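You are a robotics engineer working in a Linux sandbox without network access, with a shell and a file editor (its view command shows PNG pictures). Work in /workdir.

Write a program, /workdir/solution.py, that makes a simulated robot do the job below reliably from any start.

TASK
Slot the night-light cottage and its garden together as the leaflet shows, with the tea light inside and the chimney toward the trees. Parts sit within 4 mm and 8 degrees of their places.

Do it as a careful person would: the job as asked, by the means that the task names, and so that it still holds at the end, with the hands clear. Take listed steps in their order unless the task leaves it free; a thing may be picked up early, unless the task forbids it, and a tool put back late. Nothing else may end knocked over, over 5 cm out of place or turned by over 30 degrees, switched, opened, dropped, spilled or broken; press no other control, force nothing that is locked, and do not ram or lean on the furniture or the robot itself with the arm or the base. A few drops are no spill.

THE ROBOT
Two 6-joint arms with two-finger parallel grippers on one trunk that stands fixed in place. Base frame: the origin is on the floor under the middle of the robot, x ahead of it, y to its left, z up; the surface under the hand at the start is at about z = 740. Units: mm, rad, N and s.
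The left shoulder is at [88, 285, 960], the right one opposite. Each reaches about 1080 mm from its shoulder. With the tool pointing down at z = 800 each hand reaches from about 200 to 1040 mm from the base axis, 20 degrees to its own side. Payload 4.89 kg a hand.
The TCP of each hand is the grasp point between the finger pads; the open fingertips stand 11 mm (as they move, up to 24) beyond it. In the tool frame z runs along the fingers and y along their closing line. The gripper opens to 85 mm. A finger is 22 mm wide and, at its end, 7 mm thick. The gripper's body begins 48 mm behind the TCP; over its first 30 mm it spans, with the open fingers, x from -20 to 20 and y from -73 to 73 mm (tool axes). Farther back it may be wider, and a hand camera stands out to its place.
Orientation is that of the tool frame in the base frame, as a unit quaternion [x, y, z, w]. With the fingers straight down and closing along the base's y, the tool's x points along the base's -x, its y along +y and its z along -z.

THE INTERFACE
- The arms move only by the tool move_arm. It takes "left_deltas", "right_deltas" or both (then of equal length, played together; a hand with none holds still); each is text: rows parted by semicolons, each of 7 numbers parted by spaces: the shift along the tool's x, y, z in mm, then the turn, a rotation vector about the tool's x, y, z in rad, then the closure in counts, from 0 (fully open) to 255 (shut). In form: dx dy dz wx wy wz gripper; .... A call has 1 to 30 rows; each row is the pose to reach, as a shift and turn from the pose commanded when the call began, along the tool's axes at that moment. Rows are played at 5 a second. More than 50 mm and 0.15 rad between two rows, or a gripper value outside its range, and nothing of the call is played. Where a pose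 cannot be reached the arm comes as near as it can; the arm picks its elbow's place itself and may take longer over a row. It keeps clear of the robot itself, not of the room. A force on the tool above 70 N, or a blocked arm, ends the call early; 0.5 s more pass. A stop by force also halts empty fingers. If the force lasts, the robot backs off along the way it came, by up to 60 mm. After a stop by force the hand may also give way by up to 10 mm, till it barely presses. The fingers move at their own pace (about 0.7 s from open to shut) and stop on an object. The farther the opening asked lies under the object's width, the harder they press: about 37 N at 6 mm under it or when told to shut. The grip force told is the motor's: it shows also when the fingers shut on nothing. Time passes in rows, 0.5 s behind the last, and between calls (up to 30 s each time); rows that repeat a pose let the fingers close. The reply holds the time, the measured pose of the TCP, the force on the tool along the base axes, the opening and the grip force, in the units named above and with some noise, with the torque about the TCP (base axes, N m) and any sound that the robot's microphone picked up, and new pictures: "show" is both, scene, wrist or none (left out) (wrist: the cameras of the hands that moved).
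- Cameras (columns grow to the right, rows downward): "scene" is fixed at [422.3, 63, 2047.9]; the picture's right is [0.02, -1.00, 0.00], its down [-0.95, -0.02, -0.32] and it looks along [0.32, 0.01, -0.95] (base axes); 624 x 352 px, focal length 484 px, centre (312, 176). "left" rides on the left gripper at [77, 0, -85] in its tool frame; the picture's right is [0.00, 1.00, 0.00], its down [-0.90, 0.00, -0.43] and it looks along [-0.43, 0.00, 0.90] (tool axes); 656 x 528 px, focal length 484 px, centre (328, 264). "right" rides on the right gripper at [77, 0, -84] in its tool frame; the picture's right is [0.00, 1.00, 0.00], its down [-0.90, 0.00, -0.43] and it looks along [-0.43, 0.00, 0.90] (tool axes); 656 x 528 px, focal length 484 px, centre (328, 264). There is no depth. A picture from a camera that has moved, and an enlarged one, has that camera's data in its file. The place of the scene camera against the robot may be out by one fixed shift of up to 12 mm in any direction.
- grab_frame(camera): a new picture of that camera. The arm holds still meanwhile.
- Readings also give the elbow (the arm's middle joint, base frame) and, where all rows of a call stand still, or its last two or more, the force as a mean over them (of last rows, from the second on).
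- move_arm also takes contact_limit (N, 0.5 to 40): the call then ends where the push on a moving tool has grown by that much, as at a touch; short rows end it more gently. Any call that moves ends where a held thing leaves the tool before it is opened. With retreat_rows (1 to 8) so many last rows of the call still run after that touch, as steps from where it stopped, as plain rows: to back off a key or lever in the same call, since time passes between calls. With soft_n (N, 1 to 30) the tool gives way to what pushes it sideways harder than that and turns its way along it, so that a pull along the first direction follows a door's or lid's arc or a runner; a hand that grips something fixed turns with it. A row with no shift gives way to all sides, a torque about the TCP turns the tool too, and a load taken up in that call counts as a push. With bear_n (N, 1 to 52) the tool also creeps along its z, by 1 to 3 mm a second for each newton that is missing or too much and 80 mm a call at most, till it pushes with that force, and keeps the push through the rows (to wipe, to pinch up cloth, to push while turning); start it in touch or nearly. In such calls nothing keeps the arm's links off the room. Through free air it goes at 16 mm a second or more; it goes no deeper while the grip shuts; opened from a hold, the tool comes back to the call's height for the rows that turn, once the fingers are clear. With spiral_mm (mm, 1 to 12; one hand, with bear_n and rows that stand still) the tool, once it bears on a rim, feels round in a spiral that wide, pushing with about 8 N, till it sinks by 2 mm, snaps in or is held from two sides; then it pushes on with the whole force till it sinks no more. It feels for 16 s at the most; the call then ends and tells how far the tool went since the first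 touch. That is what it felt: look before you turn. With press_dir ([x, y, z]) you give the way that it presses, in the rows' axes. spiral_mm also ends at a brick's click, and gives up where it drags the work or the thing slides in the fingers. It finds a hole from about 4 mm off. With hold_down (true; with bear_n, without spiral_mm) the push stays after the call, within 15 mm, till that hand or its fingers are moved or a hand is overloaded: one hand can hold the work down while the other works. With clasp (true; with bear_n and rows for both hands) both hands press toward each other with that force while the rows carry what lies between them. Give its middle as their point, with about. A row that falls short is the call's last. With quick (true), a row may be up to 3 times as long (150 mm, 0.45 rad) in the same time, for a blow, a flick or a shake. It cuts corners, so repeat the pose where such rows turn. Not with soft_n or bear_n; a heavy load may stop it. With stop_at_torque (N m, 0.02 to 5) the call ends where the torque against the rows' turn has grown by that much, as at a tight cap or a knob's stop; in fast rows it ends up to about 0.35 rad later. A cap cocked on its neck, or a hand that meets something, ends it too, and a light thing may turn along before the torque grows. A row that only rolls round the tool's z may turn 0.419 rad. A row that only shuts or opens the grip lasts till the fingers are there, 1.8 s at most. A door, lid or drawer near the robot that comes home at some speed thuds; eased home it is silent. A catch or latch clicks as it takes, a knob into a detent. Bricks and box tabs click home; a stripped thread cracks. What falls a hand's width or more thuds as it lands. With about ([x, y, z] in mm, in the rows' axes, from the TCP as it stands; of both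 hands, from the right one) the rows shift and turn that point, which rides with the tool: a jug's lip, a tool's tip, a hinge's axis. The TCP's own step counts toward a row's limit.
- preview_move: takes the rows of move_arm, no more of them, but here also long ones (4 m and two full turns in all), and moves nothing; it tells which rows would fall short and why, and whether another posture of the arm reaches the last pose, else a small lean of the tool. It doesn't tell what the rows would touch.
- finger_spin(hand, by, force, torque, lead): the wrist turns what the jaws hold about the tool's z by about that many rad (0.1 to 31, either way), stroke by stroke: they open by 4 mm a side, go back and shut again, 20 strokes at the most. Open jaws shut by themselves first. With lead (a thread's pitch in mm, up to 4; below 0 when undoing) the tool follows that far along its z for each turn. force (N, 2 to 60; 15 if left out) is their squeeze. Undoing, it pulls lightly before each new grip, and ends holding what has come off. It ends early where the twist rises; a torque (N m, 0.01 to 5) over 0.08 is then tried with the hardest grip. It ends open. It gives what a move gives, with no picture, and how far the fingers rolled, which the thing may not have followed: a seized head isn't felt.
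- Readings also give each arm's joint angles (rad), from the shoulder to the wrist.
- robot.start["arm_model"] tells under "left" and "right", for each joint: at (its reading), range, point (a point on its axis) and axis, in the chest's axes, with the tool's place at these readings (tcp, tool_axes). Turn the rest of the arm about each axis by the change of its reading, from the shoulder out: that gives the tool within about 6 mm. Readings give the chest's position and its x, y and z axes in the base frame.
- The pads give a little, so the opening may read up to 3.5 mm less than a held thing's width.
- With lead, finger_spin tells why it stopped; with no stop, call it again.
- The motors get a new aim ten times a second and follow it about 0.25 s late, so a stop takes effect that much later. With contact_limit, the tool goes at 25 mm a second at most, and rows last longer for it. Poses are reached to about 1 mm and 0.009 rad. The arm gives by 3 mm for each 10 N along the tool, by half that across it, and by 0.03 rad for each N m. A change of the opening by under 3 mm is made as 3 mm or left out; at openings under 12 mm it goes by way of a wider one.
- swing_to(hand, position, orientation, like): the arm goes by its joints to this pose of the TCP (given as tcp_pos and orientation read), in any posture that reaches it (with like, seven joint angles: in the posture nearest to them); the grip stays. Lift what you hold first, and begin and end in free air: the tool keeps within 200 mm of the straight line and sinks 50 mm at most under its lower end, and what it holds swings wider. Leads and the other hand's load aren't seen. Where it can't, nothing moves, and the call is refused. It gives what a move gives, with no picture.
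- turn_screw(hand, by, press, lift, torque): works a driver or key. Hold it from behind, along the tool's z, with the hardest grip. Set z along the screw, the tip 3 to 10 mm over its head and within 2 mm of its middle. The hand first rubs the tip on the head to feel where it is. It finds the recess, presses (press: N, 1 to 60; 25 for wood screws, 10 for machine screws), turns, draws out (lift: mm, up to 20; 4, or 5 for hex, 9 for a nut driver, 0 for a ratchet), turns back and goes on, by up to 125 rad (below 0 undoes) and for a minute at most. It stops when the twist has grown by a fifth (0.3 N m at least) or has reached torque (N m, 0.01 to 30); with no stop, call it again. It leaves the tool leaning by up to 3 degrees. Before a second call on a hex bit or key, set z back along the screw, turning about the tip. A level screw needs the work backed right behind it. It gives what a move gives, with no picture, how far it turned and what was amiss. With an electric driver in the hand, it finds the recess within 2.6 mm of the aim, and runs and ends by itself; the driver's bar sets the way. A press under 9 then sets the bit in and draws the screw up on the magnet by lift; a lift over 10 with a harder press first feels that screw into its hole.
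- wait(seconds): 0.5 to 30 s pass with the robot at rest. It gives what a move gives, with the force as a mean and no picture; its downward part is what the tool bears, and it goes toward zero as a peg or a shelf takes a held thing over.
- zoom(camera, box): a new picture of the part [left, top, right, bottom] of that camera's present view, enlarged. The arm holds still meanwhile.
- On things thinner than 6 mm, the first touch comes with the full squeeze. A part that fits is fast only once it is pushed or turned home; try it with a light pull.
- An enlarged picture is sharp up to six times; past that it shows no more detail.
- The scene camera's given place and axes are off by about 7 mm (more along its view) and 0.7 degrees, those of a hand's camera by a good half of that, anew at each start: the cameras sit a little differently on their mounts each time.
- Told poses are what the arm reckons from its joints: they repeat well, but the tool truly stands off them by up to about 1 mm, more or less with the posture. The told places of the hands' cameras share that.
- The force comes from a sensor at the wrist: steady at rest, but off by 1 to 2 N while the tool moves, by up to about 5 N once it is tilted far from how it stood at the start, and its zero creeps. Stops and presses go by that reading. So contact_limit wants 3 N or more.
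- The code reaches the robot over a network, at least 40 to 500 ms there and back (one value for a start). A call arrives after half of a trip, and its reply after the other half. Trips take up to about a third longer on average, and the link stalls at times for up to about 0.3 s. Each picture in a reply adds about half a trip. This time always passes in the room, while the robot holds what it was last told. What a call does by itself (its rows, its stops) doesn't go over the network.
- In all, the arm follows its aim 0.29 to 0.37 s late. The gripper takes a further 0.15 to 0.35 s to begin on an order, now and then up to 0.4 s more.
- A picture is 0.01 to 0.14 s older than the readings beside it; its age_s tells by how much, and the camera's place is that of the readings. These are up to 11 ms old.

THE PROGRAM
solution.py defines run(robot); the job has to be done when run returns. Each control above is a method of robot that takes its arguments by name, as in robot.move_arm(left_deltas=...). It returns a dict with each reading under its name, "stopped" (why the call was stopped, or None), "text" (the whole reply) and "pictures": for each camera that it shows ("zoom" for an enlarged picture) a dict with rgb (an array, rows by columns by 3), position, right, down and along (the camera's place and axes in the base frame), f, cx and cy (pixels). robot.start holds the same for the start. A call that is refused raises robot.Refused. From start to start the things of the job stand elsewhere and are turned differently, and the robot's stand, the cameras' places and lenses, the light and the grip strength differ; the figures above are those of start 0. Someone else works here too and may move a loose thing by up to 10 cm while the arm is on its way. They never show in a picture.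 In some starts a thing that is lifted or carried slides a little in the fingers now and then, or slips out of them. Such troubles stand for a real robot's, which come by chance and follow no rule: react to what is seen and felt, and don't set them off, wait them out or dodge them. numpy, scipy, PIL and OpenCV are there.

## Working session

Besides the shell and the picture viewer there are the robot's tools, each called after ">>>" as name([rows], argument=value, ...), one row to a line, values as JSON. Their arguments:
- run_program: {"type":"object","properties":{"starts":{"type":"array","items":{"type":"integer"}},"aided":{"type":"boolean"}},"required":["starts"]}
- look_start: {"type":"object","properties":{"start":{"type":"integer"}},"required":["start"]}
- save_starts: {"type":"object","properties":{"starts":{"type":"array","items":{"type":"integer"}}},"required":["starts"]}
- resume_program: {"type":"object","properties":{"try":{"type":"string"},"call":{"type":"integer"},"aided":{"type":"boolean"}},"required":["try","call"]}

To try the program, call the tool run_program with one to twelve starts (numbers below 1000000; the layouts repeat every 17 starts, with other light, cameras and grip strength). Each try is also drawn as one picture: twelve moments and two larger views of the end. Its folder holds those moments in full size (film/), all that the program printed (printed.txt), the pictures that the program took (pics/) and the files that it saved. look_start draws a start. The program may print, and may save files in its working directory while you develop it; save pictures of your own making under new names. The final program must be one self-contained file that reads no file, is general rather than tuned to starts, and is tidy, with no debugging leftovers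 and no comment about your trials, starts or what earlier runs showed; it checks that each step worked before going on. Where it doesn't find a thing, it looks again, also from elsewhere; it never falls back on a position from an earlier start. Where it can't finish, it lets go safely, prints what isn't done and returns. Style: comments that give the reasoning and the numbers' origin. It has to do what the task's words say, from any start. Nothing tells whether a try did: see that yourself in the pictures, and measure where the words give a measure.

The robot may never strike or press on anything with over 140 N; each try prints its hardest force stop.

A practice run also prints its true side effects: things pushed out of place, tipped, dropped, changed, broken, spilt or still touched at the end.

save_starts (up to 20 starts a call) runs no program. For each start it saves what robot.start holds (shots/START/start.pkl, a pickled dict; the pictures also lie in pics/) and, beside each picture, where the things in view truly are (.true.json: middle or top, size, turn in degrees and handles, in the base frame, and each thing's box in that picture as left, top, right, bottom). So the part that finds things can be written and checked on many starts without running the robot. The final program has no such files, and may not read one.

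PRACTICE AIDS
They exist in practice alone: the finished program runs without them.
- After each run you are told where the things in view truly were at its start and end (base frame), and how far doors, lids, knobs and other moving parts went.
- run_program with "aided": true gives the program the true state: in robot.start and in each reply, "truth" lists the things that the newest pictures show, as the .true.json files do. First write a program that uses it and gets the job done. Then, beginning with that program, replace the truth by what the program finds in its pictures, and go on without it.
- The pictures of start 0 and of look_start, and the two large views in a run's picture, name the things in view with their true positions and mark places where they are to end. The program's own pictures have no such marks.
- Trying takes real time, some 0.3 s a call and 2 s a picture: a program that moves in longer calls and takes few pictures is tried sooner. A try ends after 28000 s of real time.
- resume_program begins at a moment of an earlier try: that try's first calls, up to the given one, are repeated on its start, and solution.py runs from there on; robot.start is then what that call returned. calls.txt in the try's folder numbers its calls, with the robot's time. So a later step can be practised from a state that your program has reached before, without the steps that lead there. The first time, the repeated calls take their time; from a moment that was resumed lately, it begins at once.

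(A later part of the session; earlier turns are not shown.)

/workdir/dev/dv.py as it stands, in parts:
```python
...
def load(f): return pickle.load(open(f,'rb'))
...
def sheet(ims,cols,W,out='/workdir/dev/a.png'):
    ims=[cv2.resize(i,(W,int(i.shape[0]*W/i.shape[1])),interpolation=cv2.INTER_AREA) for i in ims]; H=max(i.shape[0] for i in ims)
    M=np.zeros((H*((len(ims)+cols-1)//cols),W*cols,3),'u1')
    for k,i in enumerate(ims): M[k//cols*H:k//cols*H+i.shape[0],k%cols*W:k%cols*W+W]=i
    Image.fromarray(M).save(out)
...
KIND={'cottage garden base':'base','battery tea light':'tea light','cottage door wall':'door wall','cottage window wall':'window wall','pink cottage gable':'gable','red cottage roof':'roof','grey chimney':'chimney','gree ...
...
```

```bash
cd /workdir; cat dev/src/e_arms.py dev/src/f_grips.py
```

```text
# ---------------------------------------------------------------- the arms

# Read off the arm model: both long links, the wrist's steps aside and ahead, and wrist to TCP.
UPPER_ARM, FOREARM, SIDE_STEP, WRIST_STEP, TOOL_LENGTH = 425.0, 392.0, 134.0, 100.0, 242.0
ROLL_LIMIT = 170.0                       # the last joint turns 175 degrees either way
LINK_RADIUS = 52.0
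_PITCH = np.radians(25.5)                # each hand camera leans this far toward the fingers
CAMERA = tool_pose((77, 0, -85), (-np.sin(_PITCH), 0, np.cos(_PITCH)), -X)
OPENINGS, COUNTS = (0, 4.8, 11.2, 21.3, 35.3, 52.4, 85.1), (255, 240, 220, 190, 150, 100, 0)


class Arm:
    """What an arm can reach in the posture that it starts in: elbow up, wrist ahead."""

    def __init__(self, start, hand):
        chest = pose(start['chest position'], np.transpose(start['chest axes']))
        self.shoulder = apply(chest, start['arm_model'][hand]['point'][0])
        self.side = np.sign(self.shoulder[1])
        self.rest = tool_pose((560, 370 * self.side, 1040), -Z, Y)

    def wrist(self, p, along):
        """The arm's plane (outward and across), the wrist's middle axis, and the forearm's end in that plane."""
        centre = p - TOOL_LENGTH * along - self.shoulder
        swing = math.atan2(centre[1], centre[0]) + self.side * math.asin(SIDE_STEP / max(math.hypot(*centre[:2]), 200))
        out = np.array([math.cos(swing), math.sin(swing), 0])
        axis = (along @ out) * Z - along[2] * out
        axis /= max(math.hypot(*axis), 1e-9)
        end = centre - WRIST_STEP * axis
        return out, np.array([-out[1], out[0], 0]), axis, np.array([end @ out, end[2]])

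    def roll(self, T):
        axis = self.wrist(T[:3, 3], T[:3, 2])[2]
        return math.degrees(math.atan2(T[:3, 1] @ axis, -T[:3, 0] @ axis))

    def rolled(self, p, along, roll):
        return tool_pose(p, along, np.cross(self.wrist(p, along)[2], along)) @ turn(Z, roll)

    def stretch(self, p, along):
        """How much farther (mm) the arm could stretch."""
        return UPPER_ARM + FOREARM - np.linalg.norm(self.wrist(p, along)[3])

    def spare(self, T):
        """How far the pose is inside the arm's range; below zero it is out of reach."""
        out, across, axis, end = self.wrist(T[:3, 3], T[:3, 2])
        length = np.linalg.norm(end)
        # The wrist locks when the tool lies across the arm's plane, and folds up when it points back.
        awkward = abs(T[:3, 2] @ across) > 0.88 or axis[2] < -0.8 or axis @ out < -0.1 or end[0] < 150 or length < 260
        return -100 if awkward or abs(self.roll(T)) > ROLL_LIMIT else UPPER_ARM + FOREARM - length

    def links(self, T):
        """Points along the middle of the arm's links, from the upper arm to the wrist."""
        out, across, axis, end = self.wrist(T[:3, 3], T[:3, 2])
        length = min(np.linalg.norm(end), UPPER_ARM + FOREARM)
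        rise = np.arctan2(end[1], end[0]) + np.arccos(np.clip(
            (UPPER_ARM ** 2 + length ** 2 - FOREARM ** 2) / (2 * UPPER_ARM * length), -1, 1))
        inward, centre = -self.side * SIDE_STEP * across, T[:3, 3] - TOOL_LENGTH * T[:3, 2]
        elbow = self.shoulder + UPPER_ARM * (np.cos(rise) * out + np.sin(rise) * Z)
        knuckle = centre - WRIST_STEP * axis
        joints = np.array([self.shoulder + inward, elbow + inward, elbow, knuckle - inward, knuckle, centre])
        return np.vstack([np.linspace(a, b, n) for a, b, n in zip(joints, joints[1:], (8, 3, 9, 3, 3))])

    def bulk(self, T):
        """The links and the gripper with its camera, as points at most LINK_RADIUS inside the skin."""
        hand = [(0, 0, -190), (0, 0, -140), (55, 0, -100), (0, 30, -80), (0, -30, -80), (0, 15, -25), (0, -15, -25)]
        return np.vstack([self.links(T), apply(T, hand)])

    def sweep(self, A, B, level=None):
        """Poses from A to B by way of a height; where the arm would fall short, the tool leans outward."""
        a, b = A[:3, 3], B[:3, 3]
        level = max(a[2], b[2]) if level is None else level
        rolls, poses = (self.roll(A), self.roll(B)), []
        steps = int(max(np.linalg.norm((b - a)[:2]) / 20, abs(rolls[1] - rolls[0]) / 6, angle(A[:3, 2], B[:3, 2]) / 4)) + 2
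        way = [(np.r_[a[:2], z], 0) for z in np.arange(a[2], level, 15)]
        way += [(np.r_[(a + (b - a) * share)[:2], level], share) for share in np.linspace(0, 1, steps)]
        way += [(np.r_[b[:2], z], 1) for z in np.arange(b[2], level, 15)[::-1]]
        for p, share in way[1:-1]:
            along = unit(A[:3, 2] * (1 - share) + B[:3, 2] * share)
            for _ in range(40):
                if self.stretch(p, along) > 1:
                    break
                along = unit(along + 0.015 * unit(p - self.shoulder))
            poses.append(self.rolled(p, along, rolls[0] * (1 - share) + rolls[1] * share))
        return poses + [B]


class Room:
    """How much room there is among some points, and over the table unless that is left out. More than 30 mm reads 30."""

    def __init__(self, clouds, floor=TABLE):
        self.points, self.floor = np.vstack(list(clouds) + [np.full((1, 3), 1e5)]), floor
        self.points = self.points[self.points[:, 2] > floor + 2]
        self.tree = cKDTree(self.points)

    def gripper(self, T, opening, enough=30.0):
        """The room of the pads, and that of the rest of the gripper."""
        frames, halves = gripper_boxes(round(opening))
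        frames, spans = T @ frames, np.linalg.norm(halves, axis=1)
        gaps = np.minimum(frames[:, 2, 3] - np.sum(np.abs(frames[:, 2, :3]) * halves, axis=1) - self.floor, enough)
        for k, near in enumerate(self.tree.query_ball_point(frames[:, :3, 3], spans + enough, return_sorted=False)):
            if near:
                outside = np.abs((self.points[near] - frames[k, :3, 3]) @ frames[k, :3, :3]) - halves[k]
                gaps[k] = min(gaps[k], np.min(np.linalg.norm(np.maximum(outside, 0), axis=1) + np.minimum(outside.max(1), 0)))
        return gaps[:2].min(), gaps[2:].min()

    def balls(self, centres, radius=0.0):
        nearest = self.tree.query(centres, distance_upper_bound=radius + 30)[0].min()
        return min(nearest - radius, centres[:, 2].min() - self.floor - radius, 30.0)


class Rig:
    """The robot's controls in terms of poses."""

    def __init__(self, robot):
        self.robot, self.now = robot, robot.start
        self.arms = {hand: Arm(robot.start, hand) for hand in HANDS}
        self.aims = {hand: self.tool(hand) for hand in HANDS}        # rows count from the commanded pose
        self.counts = {hand: 0 for hand in HANDS}
        self.fixes = {hand: np.eye(4) for hand in HANDS}             # how each camera truly sits on its mount
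        self.casts = {hand: np.zeros(3) for hand in HANDS}           # and how it tints colours

    def tool(self, hand):
        return pose(self.now[hand + '_tcp_pos'], Rotation.from_quat(self.now[hand + '_orientation']).as_matrix())

    def opening(self, hand):
        return max(self.now[hand + '_opening'], 0.0)

    def force(self, hand):
        return np.array(self.now[hand + '_wrist_force'])

    def play(self, hand, poses, **options):
        """Plays poses as rows; returns why the robot stopped early, or None."""
        for first in range(0, len(poses), 30):
            part = poses[first:first + 30]
            rows = [' '.join('%.4f' % v for v in untwist(inv(self.aims[hand]) @ T)) + ' %d' % self.counts[hand] for T in part]
            self.now = self.robot.move_arm(**{hand + '_deltas': ';'.join(rows)}, **options)
            self.aims[hand] = self.tool(hand) if self.now['stopped'] or 'bear_n' in options else part[-1]
            if self.now['stopped']:
                return self.now['stopped']
        return None

    def follow(self, hand, poses, pace=45.0, **options):
        """Moves through the poses at 'pace' mm a row at most, starting and ending gently."""
        poses = [self.aims[hand]] + list(poses)
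        # A turn counts as 5.7 mm a degree, which keeps the fastest row under the limit of 0.15 rad.
        marks = np.cumsum([0] + [max(mm, 5.7 * degrees, 1e-6) for mm, degrees in map(gap, poses, poses[1:])])
        rows, done = [], 0.0
        while done < marks[-1]:
            done = min(done + min(pace, 8 + done, 6 + (marks[-1] - done) / 2), marks[-1])
            k = min(np.searchsorted(marks, done), len(marks) - 1)
            rows.append(between(poses[k - 1], poses[k], (done - marks[k - 1]) / (marks[k] - marks[k - 1])))
        return self.play(hand, rows + rows[-1:], **options)

    def settle(self, hand, T):
        """Takes up what is left between the tool and T. The joints' steps alone leave 1 mm and half a degree."""
        mm, degrees = gap(self.tool(hand), T)
        if mm > 1.5 or degrees > 0.8:
            self.aims[hand] = self.tool(hand)
            self.follow(hand, [T], 15)

    def open_to(self, hand, opening):
        counts = int(round(np.interp(opening, OPENINGS, COUNTS)))
        if counts != self.counts[hand]:
            self.counts[hand] = counts
            self.play(hand, [self.aims[hand]] * 4)

    def view(self, hand, around=None, radius=0):
        """A picture from a hand's camera; enlarged to a ball around a point, if one is given."""
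        box = None
        if around is not None:
            lens = self.robot.start['pictures'][hand]
            size, p = np.array(lens['rgb'].shape[1::-1]), apply(inv(self.tool(hand) @ CAMERA @ self.fixes[hand]), around)
            half = size / 2 * np.clip(2 * radius * lens['f'] / max(p[2], 50) / size[1], 1 / 5, 1)
            middle = np.clip(p[:2] / max(p[2], 50) * lens['f'] + (lens['cx'], lens['cy']), half, size - half)
            box = [int(v) for v in np.r_[middle - half, middle + half]] if half[0] < 0.4 * size[0] else None
        reply = self.robot.zoom(camera=hand, box=box) if box else self.robot.grab_frame(camera=hand)
        view = View(reply['pictures']['zoom' if box else hand], self.fixes[hand], self.casts[hand])
        view.hand, view.tool = hand, pose(self.now[hand + '_tcp_pos'], view.told[:3, :3] @ CAMERA[:3, :3].T)
        view.hands = [Thing('hand', view.tool, gripper_shape(round(self.opening(hand), 1), True)),
                      Thing('hand', self.tool(OTHER[hand]), gripper_shape(round(self.opening(OTHER[hand]), 1), False))]
        return view


def camera_pose(target, distance, azimuth, elevation, twirl=0):
    """The tool pose whose camera sees the target from that direction, a little above the fingers in the picture."""
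    a, e = np.radians([azimuth, elevation])
    toward = -np.array([np.cos(a) * np.cos(e), np.sin(a) * np.cos(e), np.sin(e)])
    upward = np.array([-np.cos(a) * np.sin(e), -np.sin(a) * np.sin(e), np.cos(e)])
    return tool_pose(target - distance * toward, toward, upward) @ turn(Z, twirl) @ turn(X, -6) @ inv(CAMERA)

# ---------------------------------------------------------------- grips and places

ROUND = ('tea light', 'toadstool')
# Where a plate is pinched by its faces near the top, as (x, z); the first is over its middle.
TOPS = {'door wall': [(0, 57), (22, 57), (-22, 57)], 'window wall': [(0, 57), (22, 57), (-22, 57)],
        'gable': [(0, 66), (18, 53), (-18, 53)], 'fence': [(0, 27), (10.5, 27), (-10.5, 27), (20, 27), (-20, 27)],
        'teal stem': [(0, 44)], 'green stem': [(0, 61)], 'teal crown': [(0, 54)], 'green crown': [(0, 73)]}
# A plate that lies flat is taken between two edges: the spot (x, z), the closing line and the width there.
EDGES = {'door wall': [(26, 33.25, Z, 66.5), (-26, 33.25, Z, 66.5)],
         'window wall': [(22, 33.25, Z, 66.5), (-22, 33.25, Z, 66.5)],
         'gable': [(0, 32, X, 80), (0, 14, X, 80)], 'fence': [(0, 18, X, 60), (10.5, 18.25, Z, 36.5), (-10.5, 18.25, Z, 36.5)],
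         'teal stem': [(0, 12, X, 42), (0, 27.25, Z, 54.5)], 'green stem': [(0, 12, X, 50), (0, 36.25, Z, 72.5)],
         'teal crown': [(0, 3, X, 42), (0, 35, Z, 70)], 'green crown': [(0, 3, X, 50)]}


class Grip:
    """The tool's pose G in a part's frame, with the part's width there. 'cost' ranks grips; a degree of tilt costs about 1."""

    def __init__(self, G, width, cost=0.0, fine=True):
        self.G, self.width, self.cost, self.fine = G, width, cost, fine      # only a fine grip can fit the part in
        self.opening = min(width + 11, 85)


def pinches(kind):
    """Ways to pinch a part: spot, closing line, width, way in, {fingertips' depth past the spot: cost}, whether fine."""
    if kind == 'tea light':
        return [((0, 0, 10), Y, 38, -Z, {1: 0, 6: 5}, True)]
    if kind == 'toadstool':
        return [((0, 0, 24.5), Y, 22, -Z, {6: 0, 3: 8}, True), ((0, 0, 7), Y, 8, Z, {3: 30}, False)]
    if kind == 'chimney':
        return [((0, 0, z), closing, width, -Z, {7: cost, 3: cost + 8}, z > 20) for closing, width in ((Y, 20), (X, 18))
                for z, cost in ((27, 0), (31, 6), (11, 6))] + [((0, 0, 22), Z, 44, X, {5: 30}, False)]
    if kind == 'roof':
        ways = [((x, 0, 54), Y, PLY, -Z, {7: abs(x), 4: 10 + abs(x)}, True) for x in (0, -12)]
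        for side in (1, -1):
            slope = turn(X, -40 * side)[:3, :3]
            ways.append(((0, 39 * side, 9.4), slope @ Z, PLY, -side * slope @ Y, {8: 20}, False))
            ways += [((53 * end, 30 * side, 17), slope @ Z, PLY, -end * X, {7: 30}, False) for end in (1, -1)]
        return ways
    ways = [((x, 0, z), Y, PLY, -Z, {9: 0.4 * abs(x), 5: 10 + 0.4 * abs(x)}, True) for x, z in TOPS[kind]]
    shape = SHAPES[kind]
    for inward in (X, -X, Z):
        points = shape.skin[0] * (1, 0, 1)
        rim = points[np.argmin(points @ inward + 0.15 * np.linalg.norm(points - shape.middle, axis=1))]
        ways.append((rim + 7 * inward, Y, PLY, inward, {7: 20}, False))
    # The fingertips stop half a millimetre short of the top that the plate lies on.
    return ways + [((x, 0, z), closing, width, Y, {2: 20 + 8 * k, 6: 15 + 8 * k}, False)
                   for k, (x, z, closing, width) in enumerate(EDGES[kind])]


@functools.lru_cache(maxsize=None)
def grips_of(kind):
    """All pinches, from every 15 degrees round the closing line, that don't run the gripper into the part itself."""
    grips, part = [], Room([SHAPES[kind].cloud], floor=-1e4)
    for spot, closing, width, inward, depths, fine in pinches(kind):
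        for tilt, (depth, cost) in itertools.product(range(-180, 180, 15), depths.items()):
            if kind in TOPS and abs(tilt) > (75 if width == PLY else 15):
                continue
            for sense in (1,) if kind in ROUND else (1, -1):
                G = tool_pose(spot, inward, sense * closing) @ turn(Y, tilt) @ shift(z=depth - fingertip(width))
                grip = Grip(G, width, cost, fine)
                if min(part.gripper(G, width + 2, 4) + part.gripper(G @ shift(z=-20), grip.opening, 4)) > 0.4:
                    grips.append(grip)
    return grips


def alike(kind):
    """The turns that leave a part the same."""
    return [turn(Z, a) for a in range(0, 360, 15 if kind in ROUND else 360 if kind == 'roof' else 180)]


class Place:
    """Where a part belongs on the base. It first meets what takes it 'depth' mm above there."""

    def __init__(self, kind, T, depth, needs=(), name=None):
        self.kind, self.T, self.depth, self.needs, self.name = kind, T, depth, needs, name or kind


def leaflet_steps():
    """The places in the leaflet's order."""
    cottage, across = shift(*COTTAGE, BASE_TOP), turn(Z, 90)
    light = Place('tea light', cottage @ shift(z=-RECESS_DEPTH), RECESS_DEPTH)
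    walls = [Place(kind, cottage @ shift(0, y, -TAB), TAB) for kind, y in (('door wall', -WALL_Y), ('window wall', WALL_Y))]
    gables = [Place('gable', cottage @ shift(x) @ across, 56, walls, name)
              for x, name in ((-GABLE_X, 'outer gable'), (GABLE_X, 'inner gable'))]
    # The ribs under the roof drop 13 mm between the gables' tips; the notch in the ridge is toward the trees.
    roof = Place('roof', cottage @ shift(z=ROOF_RISE), 13, gables + [light])
    chimney = Place('chimney', roof.T @ shift(NOTCH_X, 0, 39.7), 21.3, [roof])
    stems = [Place(colour + ' stem', shift(*spot, BASE_TOP - TAB), TAB) for colour, spot in TREES.items()]
    crowns = [Place(colour + ' crown', shift(*spot, BASE_TOP) @ across, SHAPES[stem.kind].high[2] - TAB, [stem])
              for stem, (colour, spot) in zip(stems, TREES.items())]
    garden = [Place(kind, shift(*spot, BASE_TOP - TAB), TAB, name='%s %d' % (kind, k + 1))
              for kind, spots in (('toadstool', TOADSTOOLS), ('fence', FENCES)) for k, spot in enumerate(spots)]
    return [light] + walls + gables + [roof, chimney] + stems + crowns + garden


HOVER = 12.0         # a part waits this far over its first touch while it is measured
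APPROACH = 42.0      # the fingers come and go along their own axis over this length


class Planner:
    """Chooses hands and grips for one part, by reach, by room, and by how upright the tool can stay."""

    def __init__(self, arms, things, part):
        self.arms, self.part = arms, part
        self.room = Room(thing.cloud for thing in things if thing is not part)

    def strain(self, hand, T, tilt_cost):
        arm, tilt = self.arms[hand], math.degrees(math.acos(min(1.0, max(-1.0, -T[2, 2]))))
        spare = arm.spare(T) if tilt < 72 else -1
        if spare < 0:
            return np.inf
        return tilt_cost * tilt + 0.4 * max(0, 30 - spare) + 0.05 * abs(arm.roll(T)) + 0.08 * max(0, -arm.side * T[1, 3])

    def crowding(self, hand, grip, T, rise):
        """The cost of having little room at T, on the fingers' way to it, and on the part's way up from it."""
        arm, worst = self.arms[hand], 0.0
        stages = [(T @ shift(z=-back), grip.opening) for back in (0, APPROACH / 2, APPROACH)]
        for stage, opening in stages + [(moved(T, up * Z), grip.width) for up in np.linspace(0, rise, int(rise / 20) + 2)]:
            if arm.spare(stage) < 0:
                return np.inf
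            pads, rest = self.room.gripper(stage, opening, 8)
            if pads < 0.2 or rest < 1.5 or self.room.balls(arm.links(stage)[-9:], LINK_RADIUS) < 8:
                return np.inf
            worst = max(worst, 6 * (4 - pads), 8 * (7 - rest))
        return worst

    def options(self, hands, grips, poses, tilt_cost, rise):
        """For each hand and grip: a lower bound of its cost, and a function for its true cost and the part's best pose."""
        def best(hand, grip, ranked):
            found = np.inf, None
            for strain, k in ranked:
                if strain < found[0]:
                    found = min(found, (strain + self.crowding(hand, grip, poses[k] @ grip.G, rise), poses[k]), key=lambda e: e[0])
            return found
        table = {}
        for hand, grip in itertools.product(hands, grips):
            ranked = sorted((self.strain(hand, T @ grip.G, tilt_cost), k) for k, T in enumerate(poses))
            if ranked[0][0] < np.inf:
                table[hand, grip] = ranked[0][0], functools.lru_cache(functools.partial(best, hand, grip, ranked))
        return table

    def takes(self, hands=HANDS):
        poses = [self.part.T @ same for same in alike(self.part.kind)]
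        return self.options(hands, grips_of(self.part.kind), poses, 0.5, TAB + 5)

    def puts(self, target, depth, hands=HANDS, grips=None):
        grips = grips or [grip for grip in grips_of(self.part.kind) if grip.fine]
        grips = [grip for grip in grips if angle(target[:3, :3] @ grip.G[:3, 2], -Z) < 55]
        return self.options(hands, grips, [target @ same for same in alike(self.part.kind)], 1.0, depth + HOVER)

    @staticmethod
    def ranked(*tables, most=1):
        """The cheapest hands and grips that all tables allow, as (cost, hand, grip, the part's pose by each table)."""
        keys = [key for key in tables[0] if all(key in table for table in tables)]
        found = []
        for bound, key in sorted(((key[1].cost + sum(table[key][0] for table in tables), key) for key in keys), key=lambda e: e[0]):
            if len(found) >= most and bound >= found[most - 1][0]:
                break
            if all(table[key][1]()[0] < np.inf for table in tables):
                costs, poses = zip(*[table[key][1]() for table in tables])
                found = sorted(found + [(key[1].cost + sum(costs), *key, *poses)], key=lambda e: e[0])
        return found[:most]

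    def meeting(self, hand, first, second):
        """A pose of the part in the air at which 'hand' holds it by the first grip and the other hand by the second."""
        a, b, side = first[:3, 2], second[:3, 2], self.arms[hand].side
        if not 40 < angle(a, b) < 140:
            return np.inf, None
        # Both tools lean alike from their own sides, then the pair is turned and tipped until both arms are at ease.
        level, best = inv(tool_pose(self.part.shape.middle, -(a + b), side * (b - a))), (np.inf, None)
        for yaw, ahead, aside in itertools.product((0, 25, -25, 50, -50), (0, -20, 15), (0, 20, -20)):
            T = shift(660, 0, TABLE + 190) @ turn(Y, ahead) @ turn(X, aside) @ turn(Z, yaw) @ level
            stages = [(hand, T @ first), (OTHER[hand], T @ second)]
            cost = sum(self.strain(who, tool, 0.1) + self.strain(who, tool @ shift(z=-80), 0.1) for who, tool in stages) / 2
            if (cost < best[0] and all(min(self.room.gripper(tool, 85)) > 20 for _, tool in stages)
                    and between_arms(self.arms, dict(stages)) > 15):
                best = cost, T
        return best

    def handovers(self, takes, puts):
        """The cheapest way to pass the part on: (cost, the take, the put, the second grip's pose, the meeting)."""
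        best, pairs = (np.inf,), [(take, put) for take in takes for put in puts if take[1] != put[1]]
        clouds = {take[2]: Room([apply(take[2].G, gripper_cloud(round(o))) for o in (take[2].width, take[2].opening)], -1e4)
                  for take in takes}
        for take, put in sorted(pairs, key=lambda pair: pair[0][0] + pair[1][0]):
            if take[0] + put[0] + 15 >= best[0]:
                break
            for same in alike(self.part.kind)[::3 if self.part.kind in ROUND else 1]:
                second, room = same @ put[2].G, clouds[take[2]]
                least = min(room.gripper(second, put[2].opening, 10))
                if least > 3 and min(room.gripper(second @ shift(z=-25), put[2].opening, 4)
                                     + room.gripper(take[2].G @ shift(z=25) @ inv(take[2].G) @ second, put[2].width, 4)) > 2:
                    cost, T = self.meeting(take[1], take[2].G, second)
                    best = min(best, (take[0] + put[0] + cost + 6 * (10 - least), take, put, second, T), key=lambda e: e[0])
        return best


def between_arms(arms, tools):
    """The room between each arm's links and the whole of the other arm."""
    return min(np.linalg.norm(arms[hand].links(tools[hand])[:, None] - arms[OTHER[hand]].bulk(tools[OTHER[hand]]), axis=2).min()
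               for hand in HANDS) - 2 * LINK_RADIUS
```

```bash
cd /workdir; cat dev/dv.py dev/t9.py dev/t10.py dev/x_collect.py dev/t5.py
```

```text
import sys,glob,pickle,json,time,numpy as np
from PIL import Image
np.set_printoptions(precision=2,suppress=True,linewidth=200)
for f in sorted(glob.glob('/workdir/dev/src/*.py')): exec(compile(open(f).read(),f,'exec'),globals())
def load(f): return pickle.load(open(f,'rb'))
def toolT(rd,h): return pose(rd[h+'_tcp_pos'],Rotation.from_quat(rd[h+'_orientation']).as_matrix())
def overlay(view,scene,targets=None,k=1,box=None):
    d=Drawing(view,scene); im=cv2.resize(view.rgb,None,fx=k,fy=k,interpolation=cv2.INTER_CUBIC)
    for t in (targets or d.things):
        if t not in d.things: continue
        o=Outline(view,d,t).search(1.0); e=o.errors()[0]
        for p,q,ee,sc in zip(o.pixels,o.quality,e,o.scale):
            cv2.circle(im,tuple(int(round((v*k-.5)*16)) for v in p),14,(0,255,255) if q>.4 and abs(ee)<.5+1/sc else (255,0,255),-1,cv2.LINE_AA,4)
    if box is not None: im=im[int(box[1]*k):int(box[3]*k),int(box[0]*k):int(box[2]*k)]
    return im
def sheet(ims,cols,W,out='/workdir/dev/a.png'):
    ims=[cv2.resize(i,(W,int(i.shape[0]*W/i.shape[1])),interpolation=cv2.INTER_AREA) for i in ims]; H=max(i.shape[0] for i in ims)
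    M=np.zeros((H*((len(ims)+cols-1)//cols),W*cols,3),'u1')
    for k,i in enumerate(ims): M[k//cols*H:k//cols*H+i.shape[0],k%cols*W:k%cols*W+W]=i
    Image.fromarray(M).save(out)
_a=np.radians(25.5); NM=np.array([[0,1,0],[-np.cos(_a),0,-np.sin(_a)],[-np.sin(_a),0,np.cos(_a)]]).T
def _nocolour():
    globals()['colour_costs']=lambda l:np.zeros(l.shape[:-1]+(len(MATERIALS),),'f4')
def mkview(f,h,fix=np.eye(4)):
    p,rd,_=load(f); v=View(p,fix); v.tool=pose(rd[h+'_tcp_pos'],v.told[:3,:3]@NM.T)
    v.hands=[Thing('hand',v.tool,gripper_shape(round(rd[h+'_opening'],1),True))]; return v
D6=np.array([1,1,1,57.3,57.3,57.3])
def views_of(out):
    vs=[]
    for tag,h,p,rd in out:
        v=View(p); v.tag=tag; v.hand=h; v.tool=pose(rd[h+'_tcp_pos'],v.told[:3,:3]@CAMERA[:3,:3].T)
        v.hands=[Thing('hand',v.tool,gripper_shape(round(max(0,rd[h+'_opening']),1),True)),Thing('hand',toolT(rd,OTHER[h]),gripper_shape(round(max(0,rd[OTHER[h]+'_opening']),1),False))]
        vs.append(v)
    return vs
DATA=['../runs/012_start3']+sorted(glob.glob('../runs/013_start*'))
KIND={'cottage garden base':'base','battery tea light':'tea light','cottage door wall':'door wall','cottage window wall':'window wall','pink cottage gable':'gable','red cottage roof':'roof','grey chimney':'chimney','green tree stem':'green stem','green tree crown':'green crown','teal tree stem':'teal stem','teal tree crown':'teal crown','white picket fence':'fence','red toadstool':'toadstool'}
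def from_truth(truth):
    ts=[]
    for t in truth:
        k=KIND[t['name']]; T=pose(t['centre'])@turn(Z,t['yaw'])@pose(-SHAPES[k].middle); th=Thing(k,T); th.tilt=t['tilt']; ts.append(th)
    return ts
def show(v,scene,k=1): return overlay(v,scene,None,k)
def dataset(d,cal='cal1.pkl'):
    out,truth,sc=load(d+'/data.pkl'); vs=views_of(out); things=from_truth(truth); fixes,things[0].T=load('/workdir/dev/'+cal)[d]
    for v in vs: v.T=v.told@fixes[v.hand]
    for r,k in (('wall rack','door wall'),('tree rack','green stem')):
        t=[t for t in things if t.kind==k][0]; _,x,y=[e for e in RACKS[r] if e[0]==k][0]
        T=t.T@shift(-x,-y,0); T[2,3]=740; things.append(Thing(r,T))
    for t in things:
        if any(t.kind==e[0] for r in RACKS.values() for e in r): t.T[2,3]=744.5
    return vs,things
def crop(v,t,scene,W=380,m=1.25):
    c,z=v.project(t.middle); r=t.shape.radius*v.f/z*m
    if not v.inside(c,r*.6): return None
    k=W/2/r; M=np.array([[k,0,W/2-k*c[0]+k/2-.5],[0,k,W/2-k*c[1]+k/2-.5]]); im=cv2.warpAffine(v.rgb,M,(W,W),flags=cv2.INTER_CUBIC)
    o=Outline(v,Drawing(v,scene),t).search(1.0); e=o.errors()[0]
    for p,q,ee,sc in zip(o.pixels,o.quality,e,o.scale):
        cv2.circle(im,tuple(int(round((x-.5)*16)) for x in (p-c)*k+W/2),16,(0,255,255) if q>.4 and abs(ee)<.5+1/sc else (255,0,255),-1,cv2.LINE_AA,4)
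    return im
def nocolour(): pass
def cast_of(vs,base):
    r=[]
    for v in vs:
        D=Drawing(v,[base]); m=D.materials[D.code]==MATERIAL['lawn']; r.append((v.logs[m]@TO_TONE)[::7])
    return np.median(np.vstack(r),0)-TONES['lawn'][1]
def found(d):
    vs,_=dataset(d); known=[Thing(k,T) for k,T in load('found_%s.pkl'%d[-2:])]
    for h in HANDS:
        c=cast_of([v for v in vs if v.hand==h and v.tag=='cal'],known[0])
        for v in vs:
            if v.hand==h: v.cast=c
    return vs,known
from dv import *
W=load('world1.pkl')
def cast_of(vs,base):
    r=[]
    for v in vs:
        D=Drawing(v,[base]); m=D.materials[D.code]==MATERIAL['lawn']; r.append((v.logs[m]@TO_TONE)[::7])
    return np.median(np.vstack(r),0)-TONES['lawn'][1]
for d in DATA[int(sys.argv[1]):int(sys.argv[2])]:
    vs,_=dataset(d); true=[Thing(k,T) for k,T in W[d]]
    for h in HANDS:
        c=cast_of([v for v in vs if v.hand==h and v.tag=='cal'],true[0])
        for v in vs:
            if v.hand==h: v.cast=c
    V=[v for v in vs if v.tag=='survey']; known=[]; print(d[-2:],end=' ')
    for kind in ('base','leaflet','wall rack','tree rack','roof','tray','tea light','toadstool','toadstool','chimney'):
        t0=time.time()
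        group=[Thing(kind,np.eye(4))]+[Thing(k,shift(x,y,RACK_FLOOR)) for k,x,y in RACKS.get(kind,[])]
        S=Search(V,known,group); res=[]; rel=[t.T for t in group]
        for T in (T for way in (['upright'] if kind in FIXTURES else ['upright','lying','leaning']) for T in S.best(way)):
            if res and max(r[1] for r in res)>.8 and len(res)>=2: break
            for t,r in zip(group,rel): t.T=T@r
            U=sorted([v for v in V if v.inside(v.project(group[0].middle)[0],-group[0].shape.radius/2)],key=lambda v:v.project(group[0].middle)[1])[:4]
            fr=sliding(group) if kind in FIXTURES else floating(group[0],6,15)
            s=np.array(fit(U,known+group,group,[fr],(6,3,1.5,1))); sup=s[:,0]@s[:,1]/max(s[:,1].sum(),1)
            g=S.gains(group[0].middle[None],group[0].T[None,:3,:3],400)
            res.append((sup*g[0][0],sup,g[1][0],group[0].T))
        if not res: print(kind,'NONE',end=' | '); continue
        _,sup,fill,T=max(res,key=lambda r:r[0])
        for t,r in zip(group,rel): t.T=T@r
        known+=group; e=[(np.linalg.norm(t.middle-group[0].middle),gap(t.T,T)[1]) for t in true if t.kind==kind]
        print(kind[:6],'%.2f %.2f'%(sup,fill),'e%.0f/%.0f'%min(e) if e and min(e)[0]<30 else (group[0].middle.round().astype(int).tolist(),round(angle(T[:3,2],Z))),end=' | ',flush=True)
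    print('%.1fs'%(time.time()-t0))
    pickle.dump([(t.kind,t.T) for t in known],open('found_%s.pkl'%d[-2:],'wb'))
from dv import *
st=load('../shots/0/start.pkl'); arms={h:Arm(st,h) for h in HANDS}
t0=time.time(); print({k:len(grips_of(k)) for k in MARKS if k not in FIXTURES},time.time()-t0)
for d in DATA:
    things=[Thing(k,T) for k,T in load('found_%s.pkl'%d[-2:])]; base=things[0]; used=[]; o=d[-2:]; t0=time.time()
    T0=base.T.copy(); base.T=base.T.copy()
    for pl in leaflet_steps():
        part=[t for t in things if t.kind==pl.kind and t not in used][0]; used.append(part)
        P=Planner(arms,things,part); tk=P.takes(); pt=P.puts(base.T@pl.T,pl.depth); r=P.ranked(tk,pt)
        if r: o+=' %s:%s%d'%(pl.kind[:2]+pl.kind[-1],r[0][1][0],r[0][0])
        else:
            a=P.ranked(tk,most=30); b=P.ranked(pt,most=30); h=P.handovers(a,b); o+=' %s:[%d,%d,%.0f]'%(pl.kind,len(a),len(b),h[0])
        part.T=base.T@pl.T
    print(o,'%.0fs'%(time.time()-t0))

import pickle
def colour_costs(l): return np.zeros(l.shape[:-1]+(len(MATERIALS),),'f4')
def run(robot):
    class W:
        def __getattr__(s,n):
            a=getattr(robot,n)
            if not callable(a): return a
            def f(**k):
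                s.last=a(**k); return s.last
            return f
    w=W(); rig=Rig(w); out=[]; truth={}
    def note(r):
        for t in r.get('truth',[]): truth[(t['name'],tuple(t['centre']))]=t
    note(robot.start)
    def go(h,T):
        arm=rig.arms[h]; s=rig.follow(h,arm.sweep(rig.aims[h],T))
        g=gap(rig.tool(h),T)
        if s or g[0]>2: print(h,T[:3,3].round(),s,np.round(g,1))
    def shot(h,tag,*a):
        v=rig.view(h,*a); note(w.last)
        out.append((tag,h,list(w.last['pictures'].values())[0],{k:x for k,x in rig.now.items() if k not in('pictures','truth')})); return v
    def look(h,P,d,az,el):
        arm=rig.arms[h]; best=None
        for da in range(-180,180,15):
            for de in (0,10,-10,20):
                for tw in (0,45,-45,90,-90):
                    T=camera_pose(P,d,az+da,min(el+de,88),tw)
                    if arm.spare(T)<5 or T[2,3]<870 or arm.bulk(T)[:,0].max()>950 or (arm.bulk(T)[:,1]*arm.side).min()<-170: continue
                    c=abs(da)+abs(de)*2+abs(tw)*.5+angle(T[:3,2],-Z)*.5
                    if best is None or c<best[0]: best=c,T
        if best: go(h,best[1])
        return best
    for h in HANDS: go(h,rig.arms[h].rest)
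    for h in HANDS:
        s=rig.arms[h].side
        for x,y,az,el in ((720,330,180,74),(950,290,125,65),(940,50,170,60),(720,70,180,74)):
            go(h,camera_pose(np.array([x,y*s,740.]),460,az*s,el)); shot(h,'survey')
        B=[np.array(t['centre']) for t in truth.values() if 'base' in t['name']][0]
        for az,el in ((180,50),(90*s,50),(-120*s,70)):
            if look(h,B,310,az,el): shot(h,'cal')
        seen=[]
        for t in list(truth.values()):
            P=np.array(t['centre'])
            if 'base' in t['name'] or P[1]*s<0 or any(np.linalg.norm(P-q)<95 for q in seen): continue
            seen.append(P)
            if look(h,P,300,180 if t['size'][1]==5 else 130*s,50): shot(h,'close',P,85)
        go(h,rig.arms[h].rest)
    r=robot.grab_frame(camera='scene'); note(r)
    pickle.dump((out,list(truth.values()),r['pictures']['scene']),open('data.pkl','wb')); print(len(out),len(truth))
from dv import *
nocolour(); res=load('cal0.pkl'); ims=[]; offs=[]
for d in DATA:
    out,truth,sc=load(d+'/data.pkl'); vs=views_of(out); things=from_truth(truth); base=things[0]
    scene=[t for t in things if not t.tilt]; fixes,base.T=res[d]
    dz=740-base.T[2,3]; base.T[2,3]=740
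    for v in vs: v.T=moved(v.told@fixes[v.hand],[0,0,dz])
    for h in HANDS:
        V=[v for v in vs if v.hand==h]; f=inv(V[0].told)@V[0].T
        for v in V: v.T=v.told@f
    V=[v for v in vs if v.tag!='close']
    ms=[Freedom([(v,v.T) for v in vs if v.hand==h],(5,5,8),.7) for h in HANDS]
    s=fit(V,scene,[base],ms+[sliding([base],3,1,0)],(2,1,.8))
    fixes={v.hand:inv(v.told)@v.T for v in vs}; res[d]=fixes,base.T
    for h in HANDS:
        W=[v for v in V if v.hand==h][:4]; hs=[v.hands[0] for v in W]
        if d in DATA[:3]: ims.append(overlay(W[0],scene,hs[:1],2,(0,300,656,528)))
        fr=Freedom([(t,t.T) for t in hs],2,0)
        s=fit(W,scene,hs,[fr],(2,1,.6,.6)); offs.append(fr.value[:3]); print(d[-2:],h,fr.value[:3],round(s[0][0],2),out[0][3][h+'_opening'],end=' | ')
    print()
print(np.mean(offs,0),np.std(offs,0))
pickle.dump(res,open('cal1.pkl','wb')); sheet(ims,2,800)
```

View /workdir/start0/pics/000_scene.png

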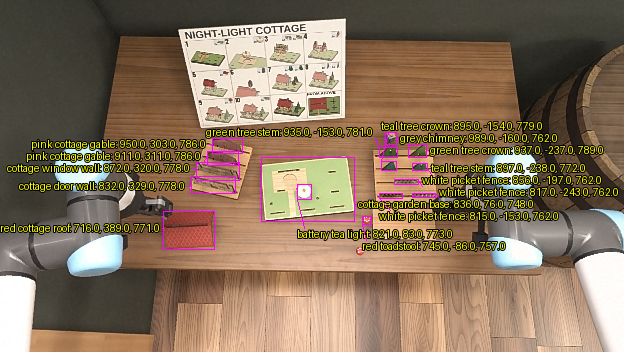

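```bash
cd /workdir; ls . runs shots runs/013_start17 runs/013_start17/pics | head -120; cat shots/0/pics/*scene*.true.json | head -80
```

```text
.:
__pycache__
dev
pics
runs
shots
solution.py
start0

runs:
002_start1
003_start0
004_start0
005_start5
006_start5
007_start5
008_start5
009_start5
011_start3
011_start8
012_start3
013_start17
013_start18
013_start19
013_start21
013_start22
013_start23
013_start24
013_start25

runs/013_start17:
calls.txt
data.pkl
film
film.png
pics
printed.txt
solution.py

runs/013_start17/pics:
000_left.json
000_left.png
000_right.json
000_right.png
000_scene.json
000_scene.png
005_left.json
005_left.png
007_left.json
007_left.png
010_left.json
010_left.png
012_left.json
012_left.png
015_left.json
015_left.png
017_left.json
017_left.png
020_left.json
020_left.png
022_zoom.json
022_zoom.png
025_zoom.json
025_zoom.png
027_zoom.json
027_zoom.png
030_zoom.json
030_zoom.png
034_right.json
034_right.png
036_right.json
036_right.png
039_right.json
039_right.png
041_right.json
041_right.png
044_right.json
044_right.png
046_right.json
046_right.png
049_right.json
049_right.png
052_zoom.json
052_zoom.png
054_zoom.json
054_zoom.png
057_zoom.json
057_zoom.png
059_zoom.json
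059_zoom.png
062_scene.json
062_scene.png

shots:
0
1
10
1000
1001
11
12
13
14
15
16
17
18
2
22
3
34
4
5
5003
6
7
77777
8
9
{"time_s": 0.0, "things": [{"name": "cottage garden base", "centre": [836.0, 76.0, 748.0], "size": [244.0, 160.0, 16.0], "yaw": -83.0, "tilt": 0, "foot_top_z": [740.0, 756.0], "box": [261, 157, 354, 221]}, {"name": "battery tea light", "centre": [821.0, 83.0, 773.0], "size": [38.0, 38.0, 34.0], "yaw": 87.0, "tilt": 0, "foot_top_z": [756.0, 790.0], "box": [297, 184, 311, 199]}, {"name": "cottage door wall", "centre": [832.0, 329.0, 778.0], "size": [112.0, 5.0, 66.0], "yaw": -103.0, "tilt": 0, "foot_top_z": [744.0, 811.0], "box": [191, 176, 235, 193]}, {"name": "cottage window wall", "centre": [872.0, 320.0, 778.0], "size": [112.0, 5.0, 66.0], "yaw": -103.0, "tilt": 0, "foot_top_z": [744.0, 811.0], "box": [196, 162, 239, 180]}, {"name": "pink cottage gable", "centre": [911.0, 311.0, 786.0], "size": [80.0, 5.0, 83.0], "yaw": -103.0, "tilt": 0, "foot_top_z": [744.0, 827.0], "box": [207, 151, 238, 165]}, {"name": "pink cottage gable", "centre": [950.0, 303.0, 786.0], "size": [80.0, 5.0, 83.0], "yaw": -103.0, "tilt": 0, "foot_top_z": [744.0, 827.0], "box": [212, 138, 242, 153]}, {"name": "red cottage roof", "centre": [716.0, 389.0, 771.0], "size": [124.0, 98.0, 61.0], "yaw": 94.0, "tilt": 0, "foot_top_z": [740.0, 801.0], "box": [163, 211, 214, 249]}, {"name": "grey chimney", "centre": [989.0, -160.0, 762.0], "size": [18.0, 20.0, 44.0], "yaw": 20.0, "tilt": 0, "foot_top_z": [740.0, 784.0], "box": [385, 132, 396, 144]}, {"name": "green tree stem", "centre": [935.0, -153.0, 781.0], "size": [50.0, 5.0, 72.0], "yaw": -89.0, "tilt": 0, "foot_top_z": [744.0, 817.0], "box": [379, 147, 397, 157]}, {"name": "green tree crown", "centre": [937.0, -237.0, 789.0], "size":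 [50.0, 5.0, 90.0], "yaw": -89.0, "tilt": 0, "foot_top_z": [744.0, 834.0], "box": [408, 144, 426, 157]}, {"name": "teal tree stem", "centre": [897.0, -238.0, 772.0], "size": [42.0, 5.0, 54.0], "yaw": -89.0, "tilt": 0, "foot_top_z": [744.0, 799.0], "box": [412, 163, 427, 170]}, {"name": "teal tree crown", "centre": [895.0, -154.0, 779.0], "size": [42.0, 5.0, 70.0], "yaw": -89.0, "tilt": 0, "foot_top_z": [744.0, 814.0], "box": [381, 161, 396, 170]}, {"name": "white picket fence", "centre": [815.0, -153.0, 762.0], "size": [60.0, 5.0, 36.0], "yaw": -89.0, "tilt": 0, "foot_top_z": [744.0, 780.0], "box": [379, 193, 402, 198]}, {"name": "white picket fence", "centre": [817.0, -243.0, 762.0], "size": [60.0, 5.0, 36.0], "yaw": -89.0, "tilt": 0, "foot_top_z": [744.0, 780.0], "box": [412, 193, 435, 197]}, {"name": "white picket fence", "centre": [856.0, -197.0, 762.0], "size": [60.0, 5.0, 36.0], "yaw": -89.0, "tilt": 0, "foot_top_z": [744.0, 780.0], "box": [394, 179, 418, 184]}, {"name": "red toadstool", "centre": [745.0, -86.0, 757.0], "size": [22.0, 22.0, 34.0], "yaw": -124.0, "tilt": 0, "foot_top_z": [740.0, 774.0], "box": [362, 216, 371, 224]}]}
```

```bash
cd /workdir/dev; cat > t11.py <<'E'
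from dv import *
ims=[]
for s in range(17):
    f=glob.glob(f'../shots/{s}/pics/*scene.png')[0]; im=np.array(Image.open(f).convert('RGB'))[40:300,100:524].copy()
    cv2.putText(im,str(s),(5,25),0,.9,(0,255,255),2); ims.append(im)
    tr=json.load(open(f[:-4]+'.true.json'))['things']
    d={}
    for t in tr: d.setdefault(KIND[t['name']],[]).append(t)
    f=lambda k:' '.join('(%d,%d,%d y%d t%d)'%(*t['centre'],t['yaw'],t['tilt']) for t in d.get(k,[]))
    print(s,'B',f('base'),'L',f('tea light'),'G',f('gable')[:30],'R',f('roof'),'C',f('chimney'),'GS',f('green stem'),'T',f('toadstool'))
sheet(ims,4,480)
E
python3 t11.py
```

```text
0 B (836,76,748 y-83 t0) L (821,83,773 y87 t0) G (911,311,786 y-103 t0) (950,30 R (716,389,771 y94 t0) C (989,-160,762 y20 t0) GS (935,-153,781 y-89 t0) T (745,-86,757 y-124 t0)
1 B (820,68,748 y141 t0) L (817,-313,757 y160 t0) G (944,309,786 y-97 t0) (984,304 R (713,334,771 y-128 t0) C (625,28,762 y-130 t0) GS (971,-129,781 y-90 t0) T (761,-330,757 y84 t0)
2 B (845,10,748 y-90 t0) L (889,-81,773 y142 t0) G (924,249,786 y-90 t0) (964,249 R (709,224,771 y-70 t0) C (967,-106,762 y-155 t0) GS (978,-251,781 y-103 t0) T (717,-3,757 y-29 t0)
3 B (894,-37,748 y-101 t0) L (647,-331,757 y90 t0) G (936,235,786 y-85 t0) (975,238 R (694,157,771 y51 t0) C (1026,-240,749 y-69 t90) GS (962,-243,781 y-90 t0) T (713,-21,757 y15 t0)
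4 B (806,32,748 y-166 t0) L (775,88,773 y-155 t0) G (932,285,786 y-84 t0) (972,289 R (725,280,771 y-13 t0) C (803,-270,762 y-122 t0) GS (984,-181,781 y-89 t0) T (729,-355,757 y100 t0)
5 B (730,-45,748 y-92 t0) L (946,1,757 y115 t0) G (902,206,786 y-98 t0) (942,201 R (700,155,771 y-9 t0) C (944,-51,762 y-150 t0) GS (938,-270,781 y-91 t0) T (885,-23,757 y-136 t0)
6 B (870,7,748 y-81 t0) L (903,-38,773 y-172 t0) G (937,256,786 y-83 t0) (976,261 R (705,295,771 y31 t0) C (696,-384,750 y-12 t90) GS (978,-240,781 y-102 t0) T (739,157,757 y-106 t0)
7 B (914,-12,748 y-88 t0) L (850,127,757 y-146 t0) G (909,265,786 y-93 t0) (949,263 R (703,273,771 y-118 t0) C (635,-71,762 y49 t0) GS (945,-243,781 y-94 t0) T (673,58,757 y-9 t0)
8 B (749,-11,748 y-11 t0) L (622,79,764 y-17 t33) G (919,220,786 y-77 t0) (958,229 R (711,253,771 y101 t0) C (904,-57,762 y-177 t0) GS (984,-184,781 y-95 t0) T (647,-300,757 y0 t0)
9 B (867,18,748 y-105 t0) L (696,-64,757 y-87 t0) G (947,276,786 y-79 t0) (986,284 R (738,316,771 y119 t0) C (970,-368,762 y74 t0) GS (954,-198,781 y-84 t0) T (753,-403,757 y94 t0)
10 B (765,-100,748 y168 t0) L (663,-16,773 y-161 t0) G (936,150,786 y-89 t0) (976,151 R (731,264,771 y-170 t0) C (899,-170,750 y-138 t90) GS (954,-268,781 y-87 t0) T (1049,-347,757 y-20 t0)
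11 B (822,9,748 y46 t0) L (712,-2,773 y82 t0) G (902,277,786 y-102 t0) (941,26 R (696,267,771 y166 t0) C (857,-128,762 y8 t0) GS (982,-228,781 y-96 t0) T (751,-415,757 y119 t0)
12 B (874,106,748 y-71 t0) L (778,161,773 y60 t0) G (937,366,786 y-84 t0) (977,369 R (718,408,771 y153 t0) C (670,6,762 y84 t0) GS (981,-131,781 y-94 t0) T (837,-309,757 y-52 t0)
13 B (760,78,748 y-82 t0) L (792,-105,772 y-51 t0) G (940,311,786 y-104 t0) (979,30 R (725,321,771 y5 t0) C (816,-292,762 y61 t0) GS (943,-141,781 y-88 t0) T (931,-16,757 y-77 t0)
14 B (842,24,748 y-101 t0) L (888,66,773 y-52 t0) G (919,255,786 y-87 t0) (959,257 R (703,335,771 y57 t0) C (983,-89,762 y-5 t0) GS (948,-209,781 y-76 t0) T (706,5,757 y49 t0)
15 B (878,9,748 y78 t0) L (670,-188,763 y15 t27) G (901,288,786 y-72 t0) (939,300 R (691,173,771 y-97 t0) C (663,29,762 y-175 t0) GS (954,-189,781 y-92 t0) T (702,25,757 y176 t0)
16 B (821,-13,748 y19 t0) L (921,56,773 y41 t0) G (909,237,786 y-82 t0) (948,243 R (702,243,771 y67 t0) C (983,-403,762 y23 t0) GS (972,-247,781 y-90 t0) T (648,-103,757 y-85 t0)
```

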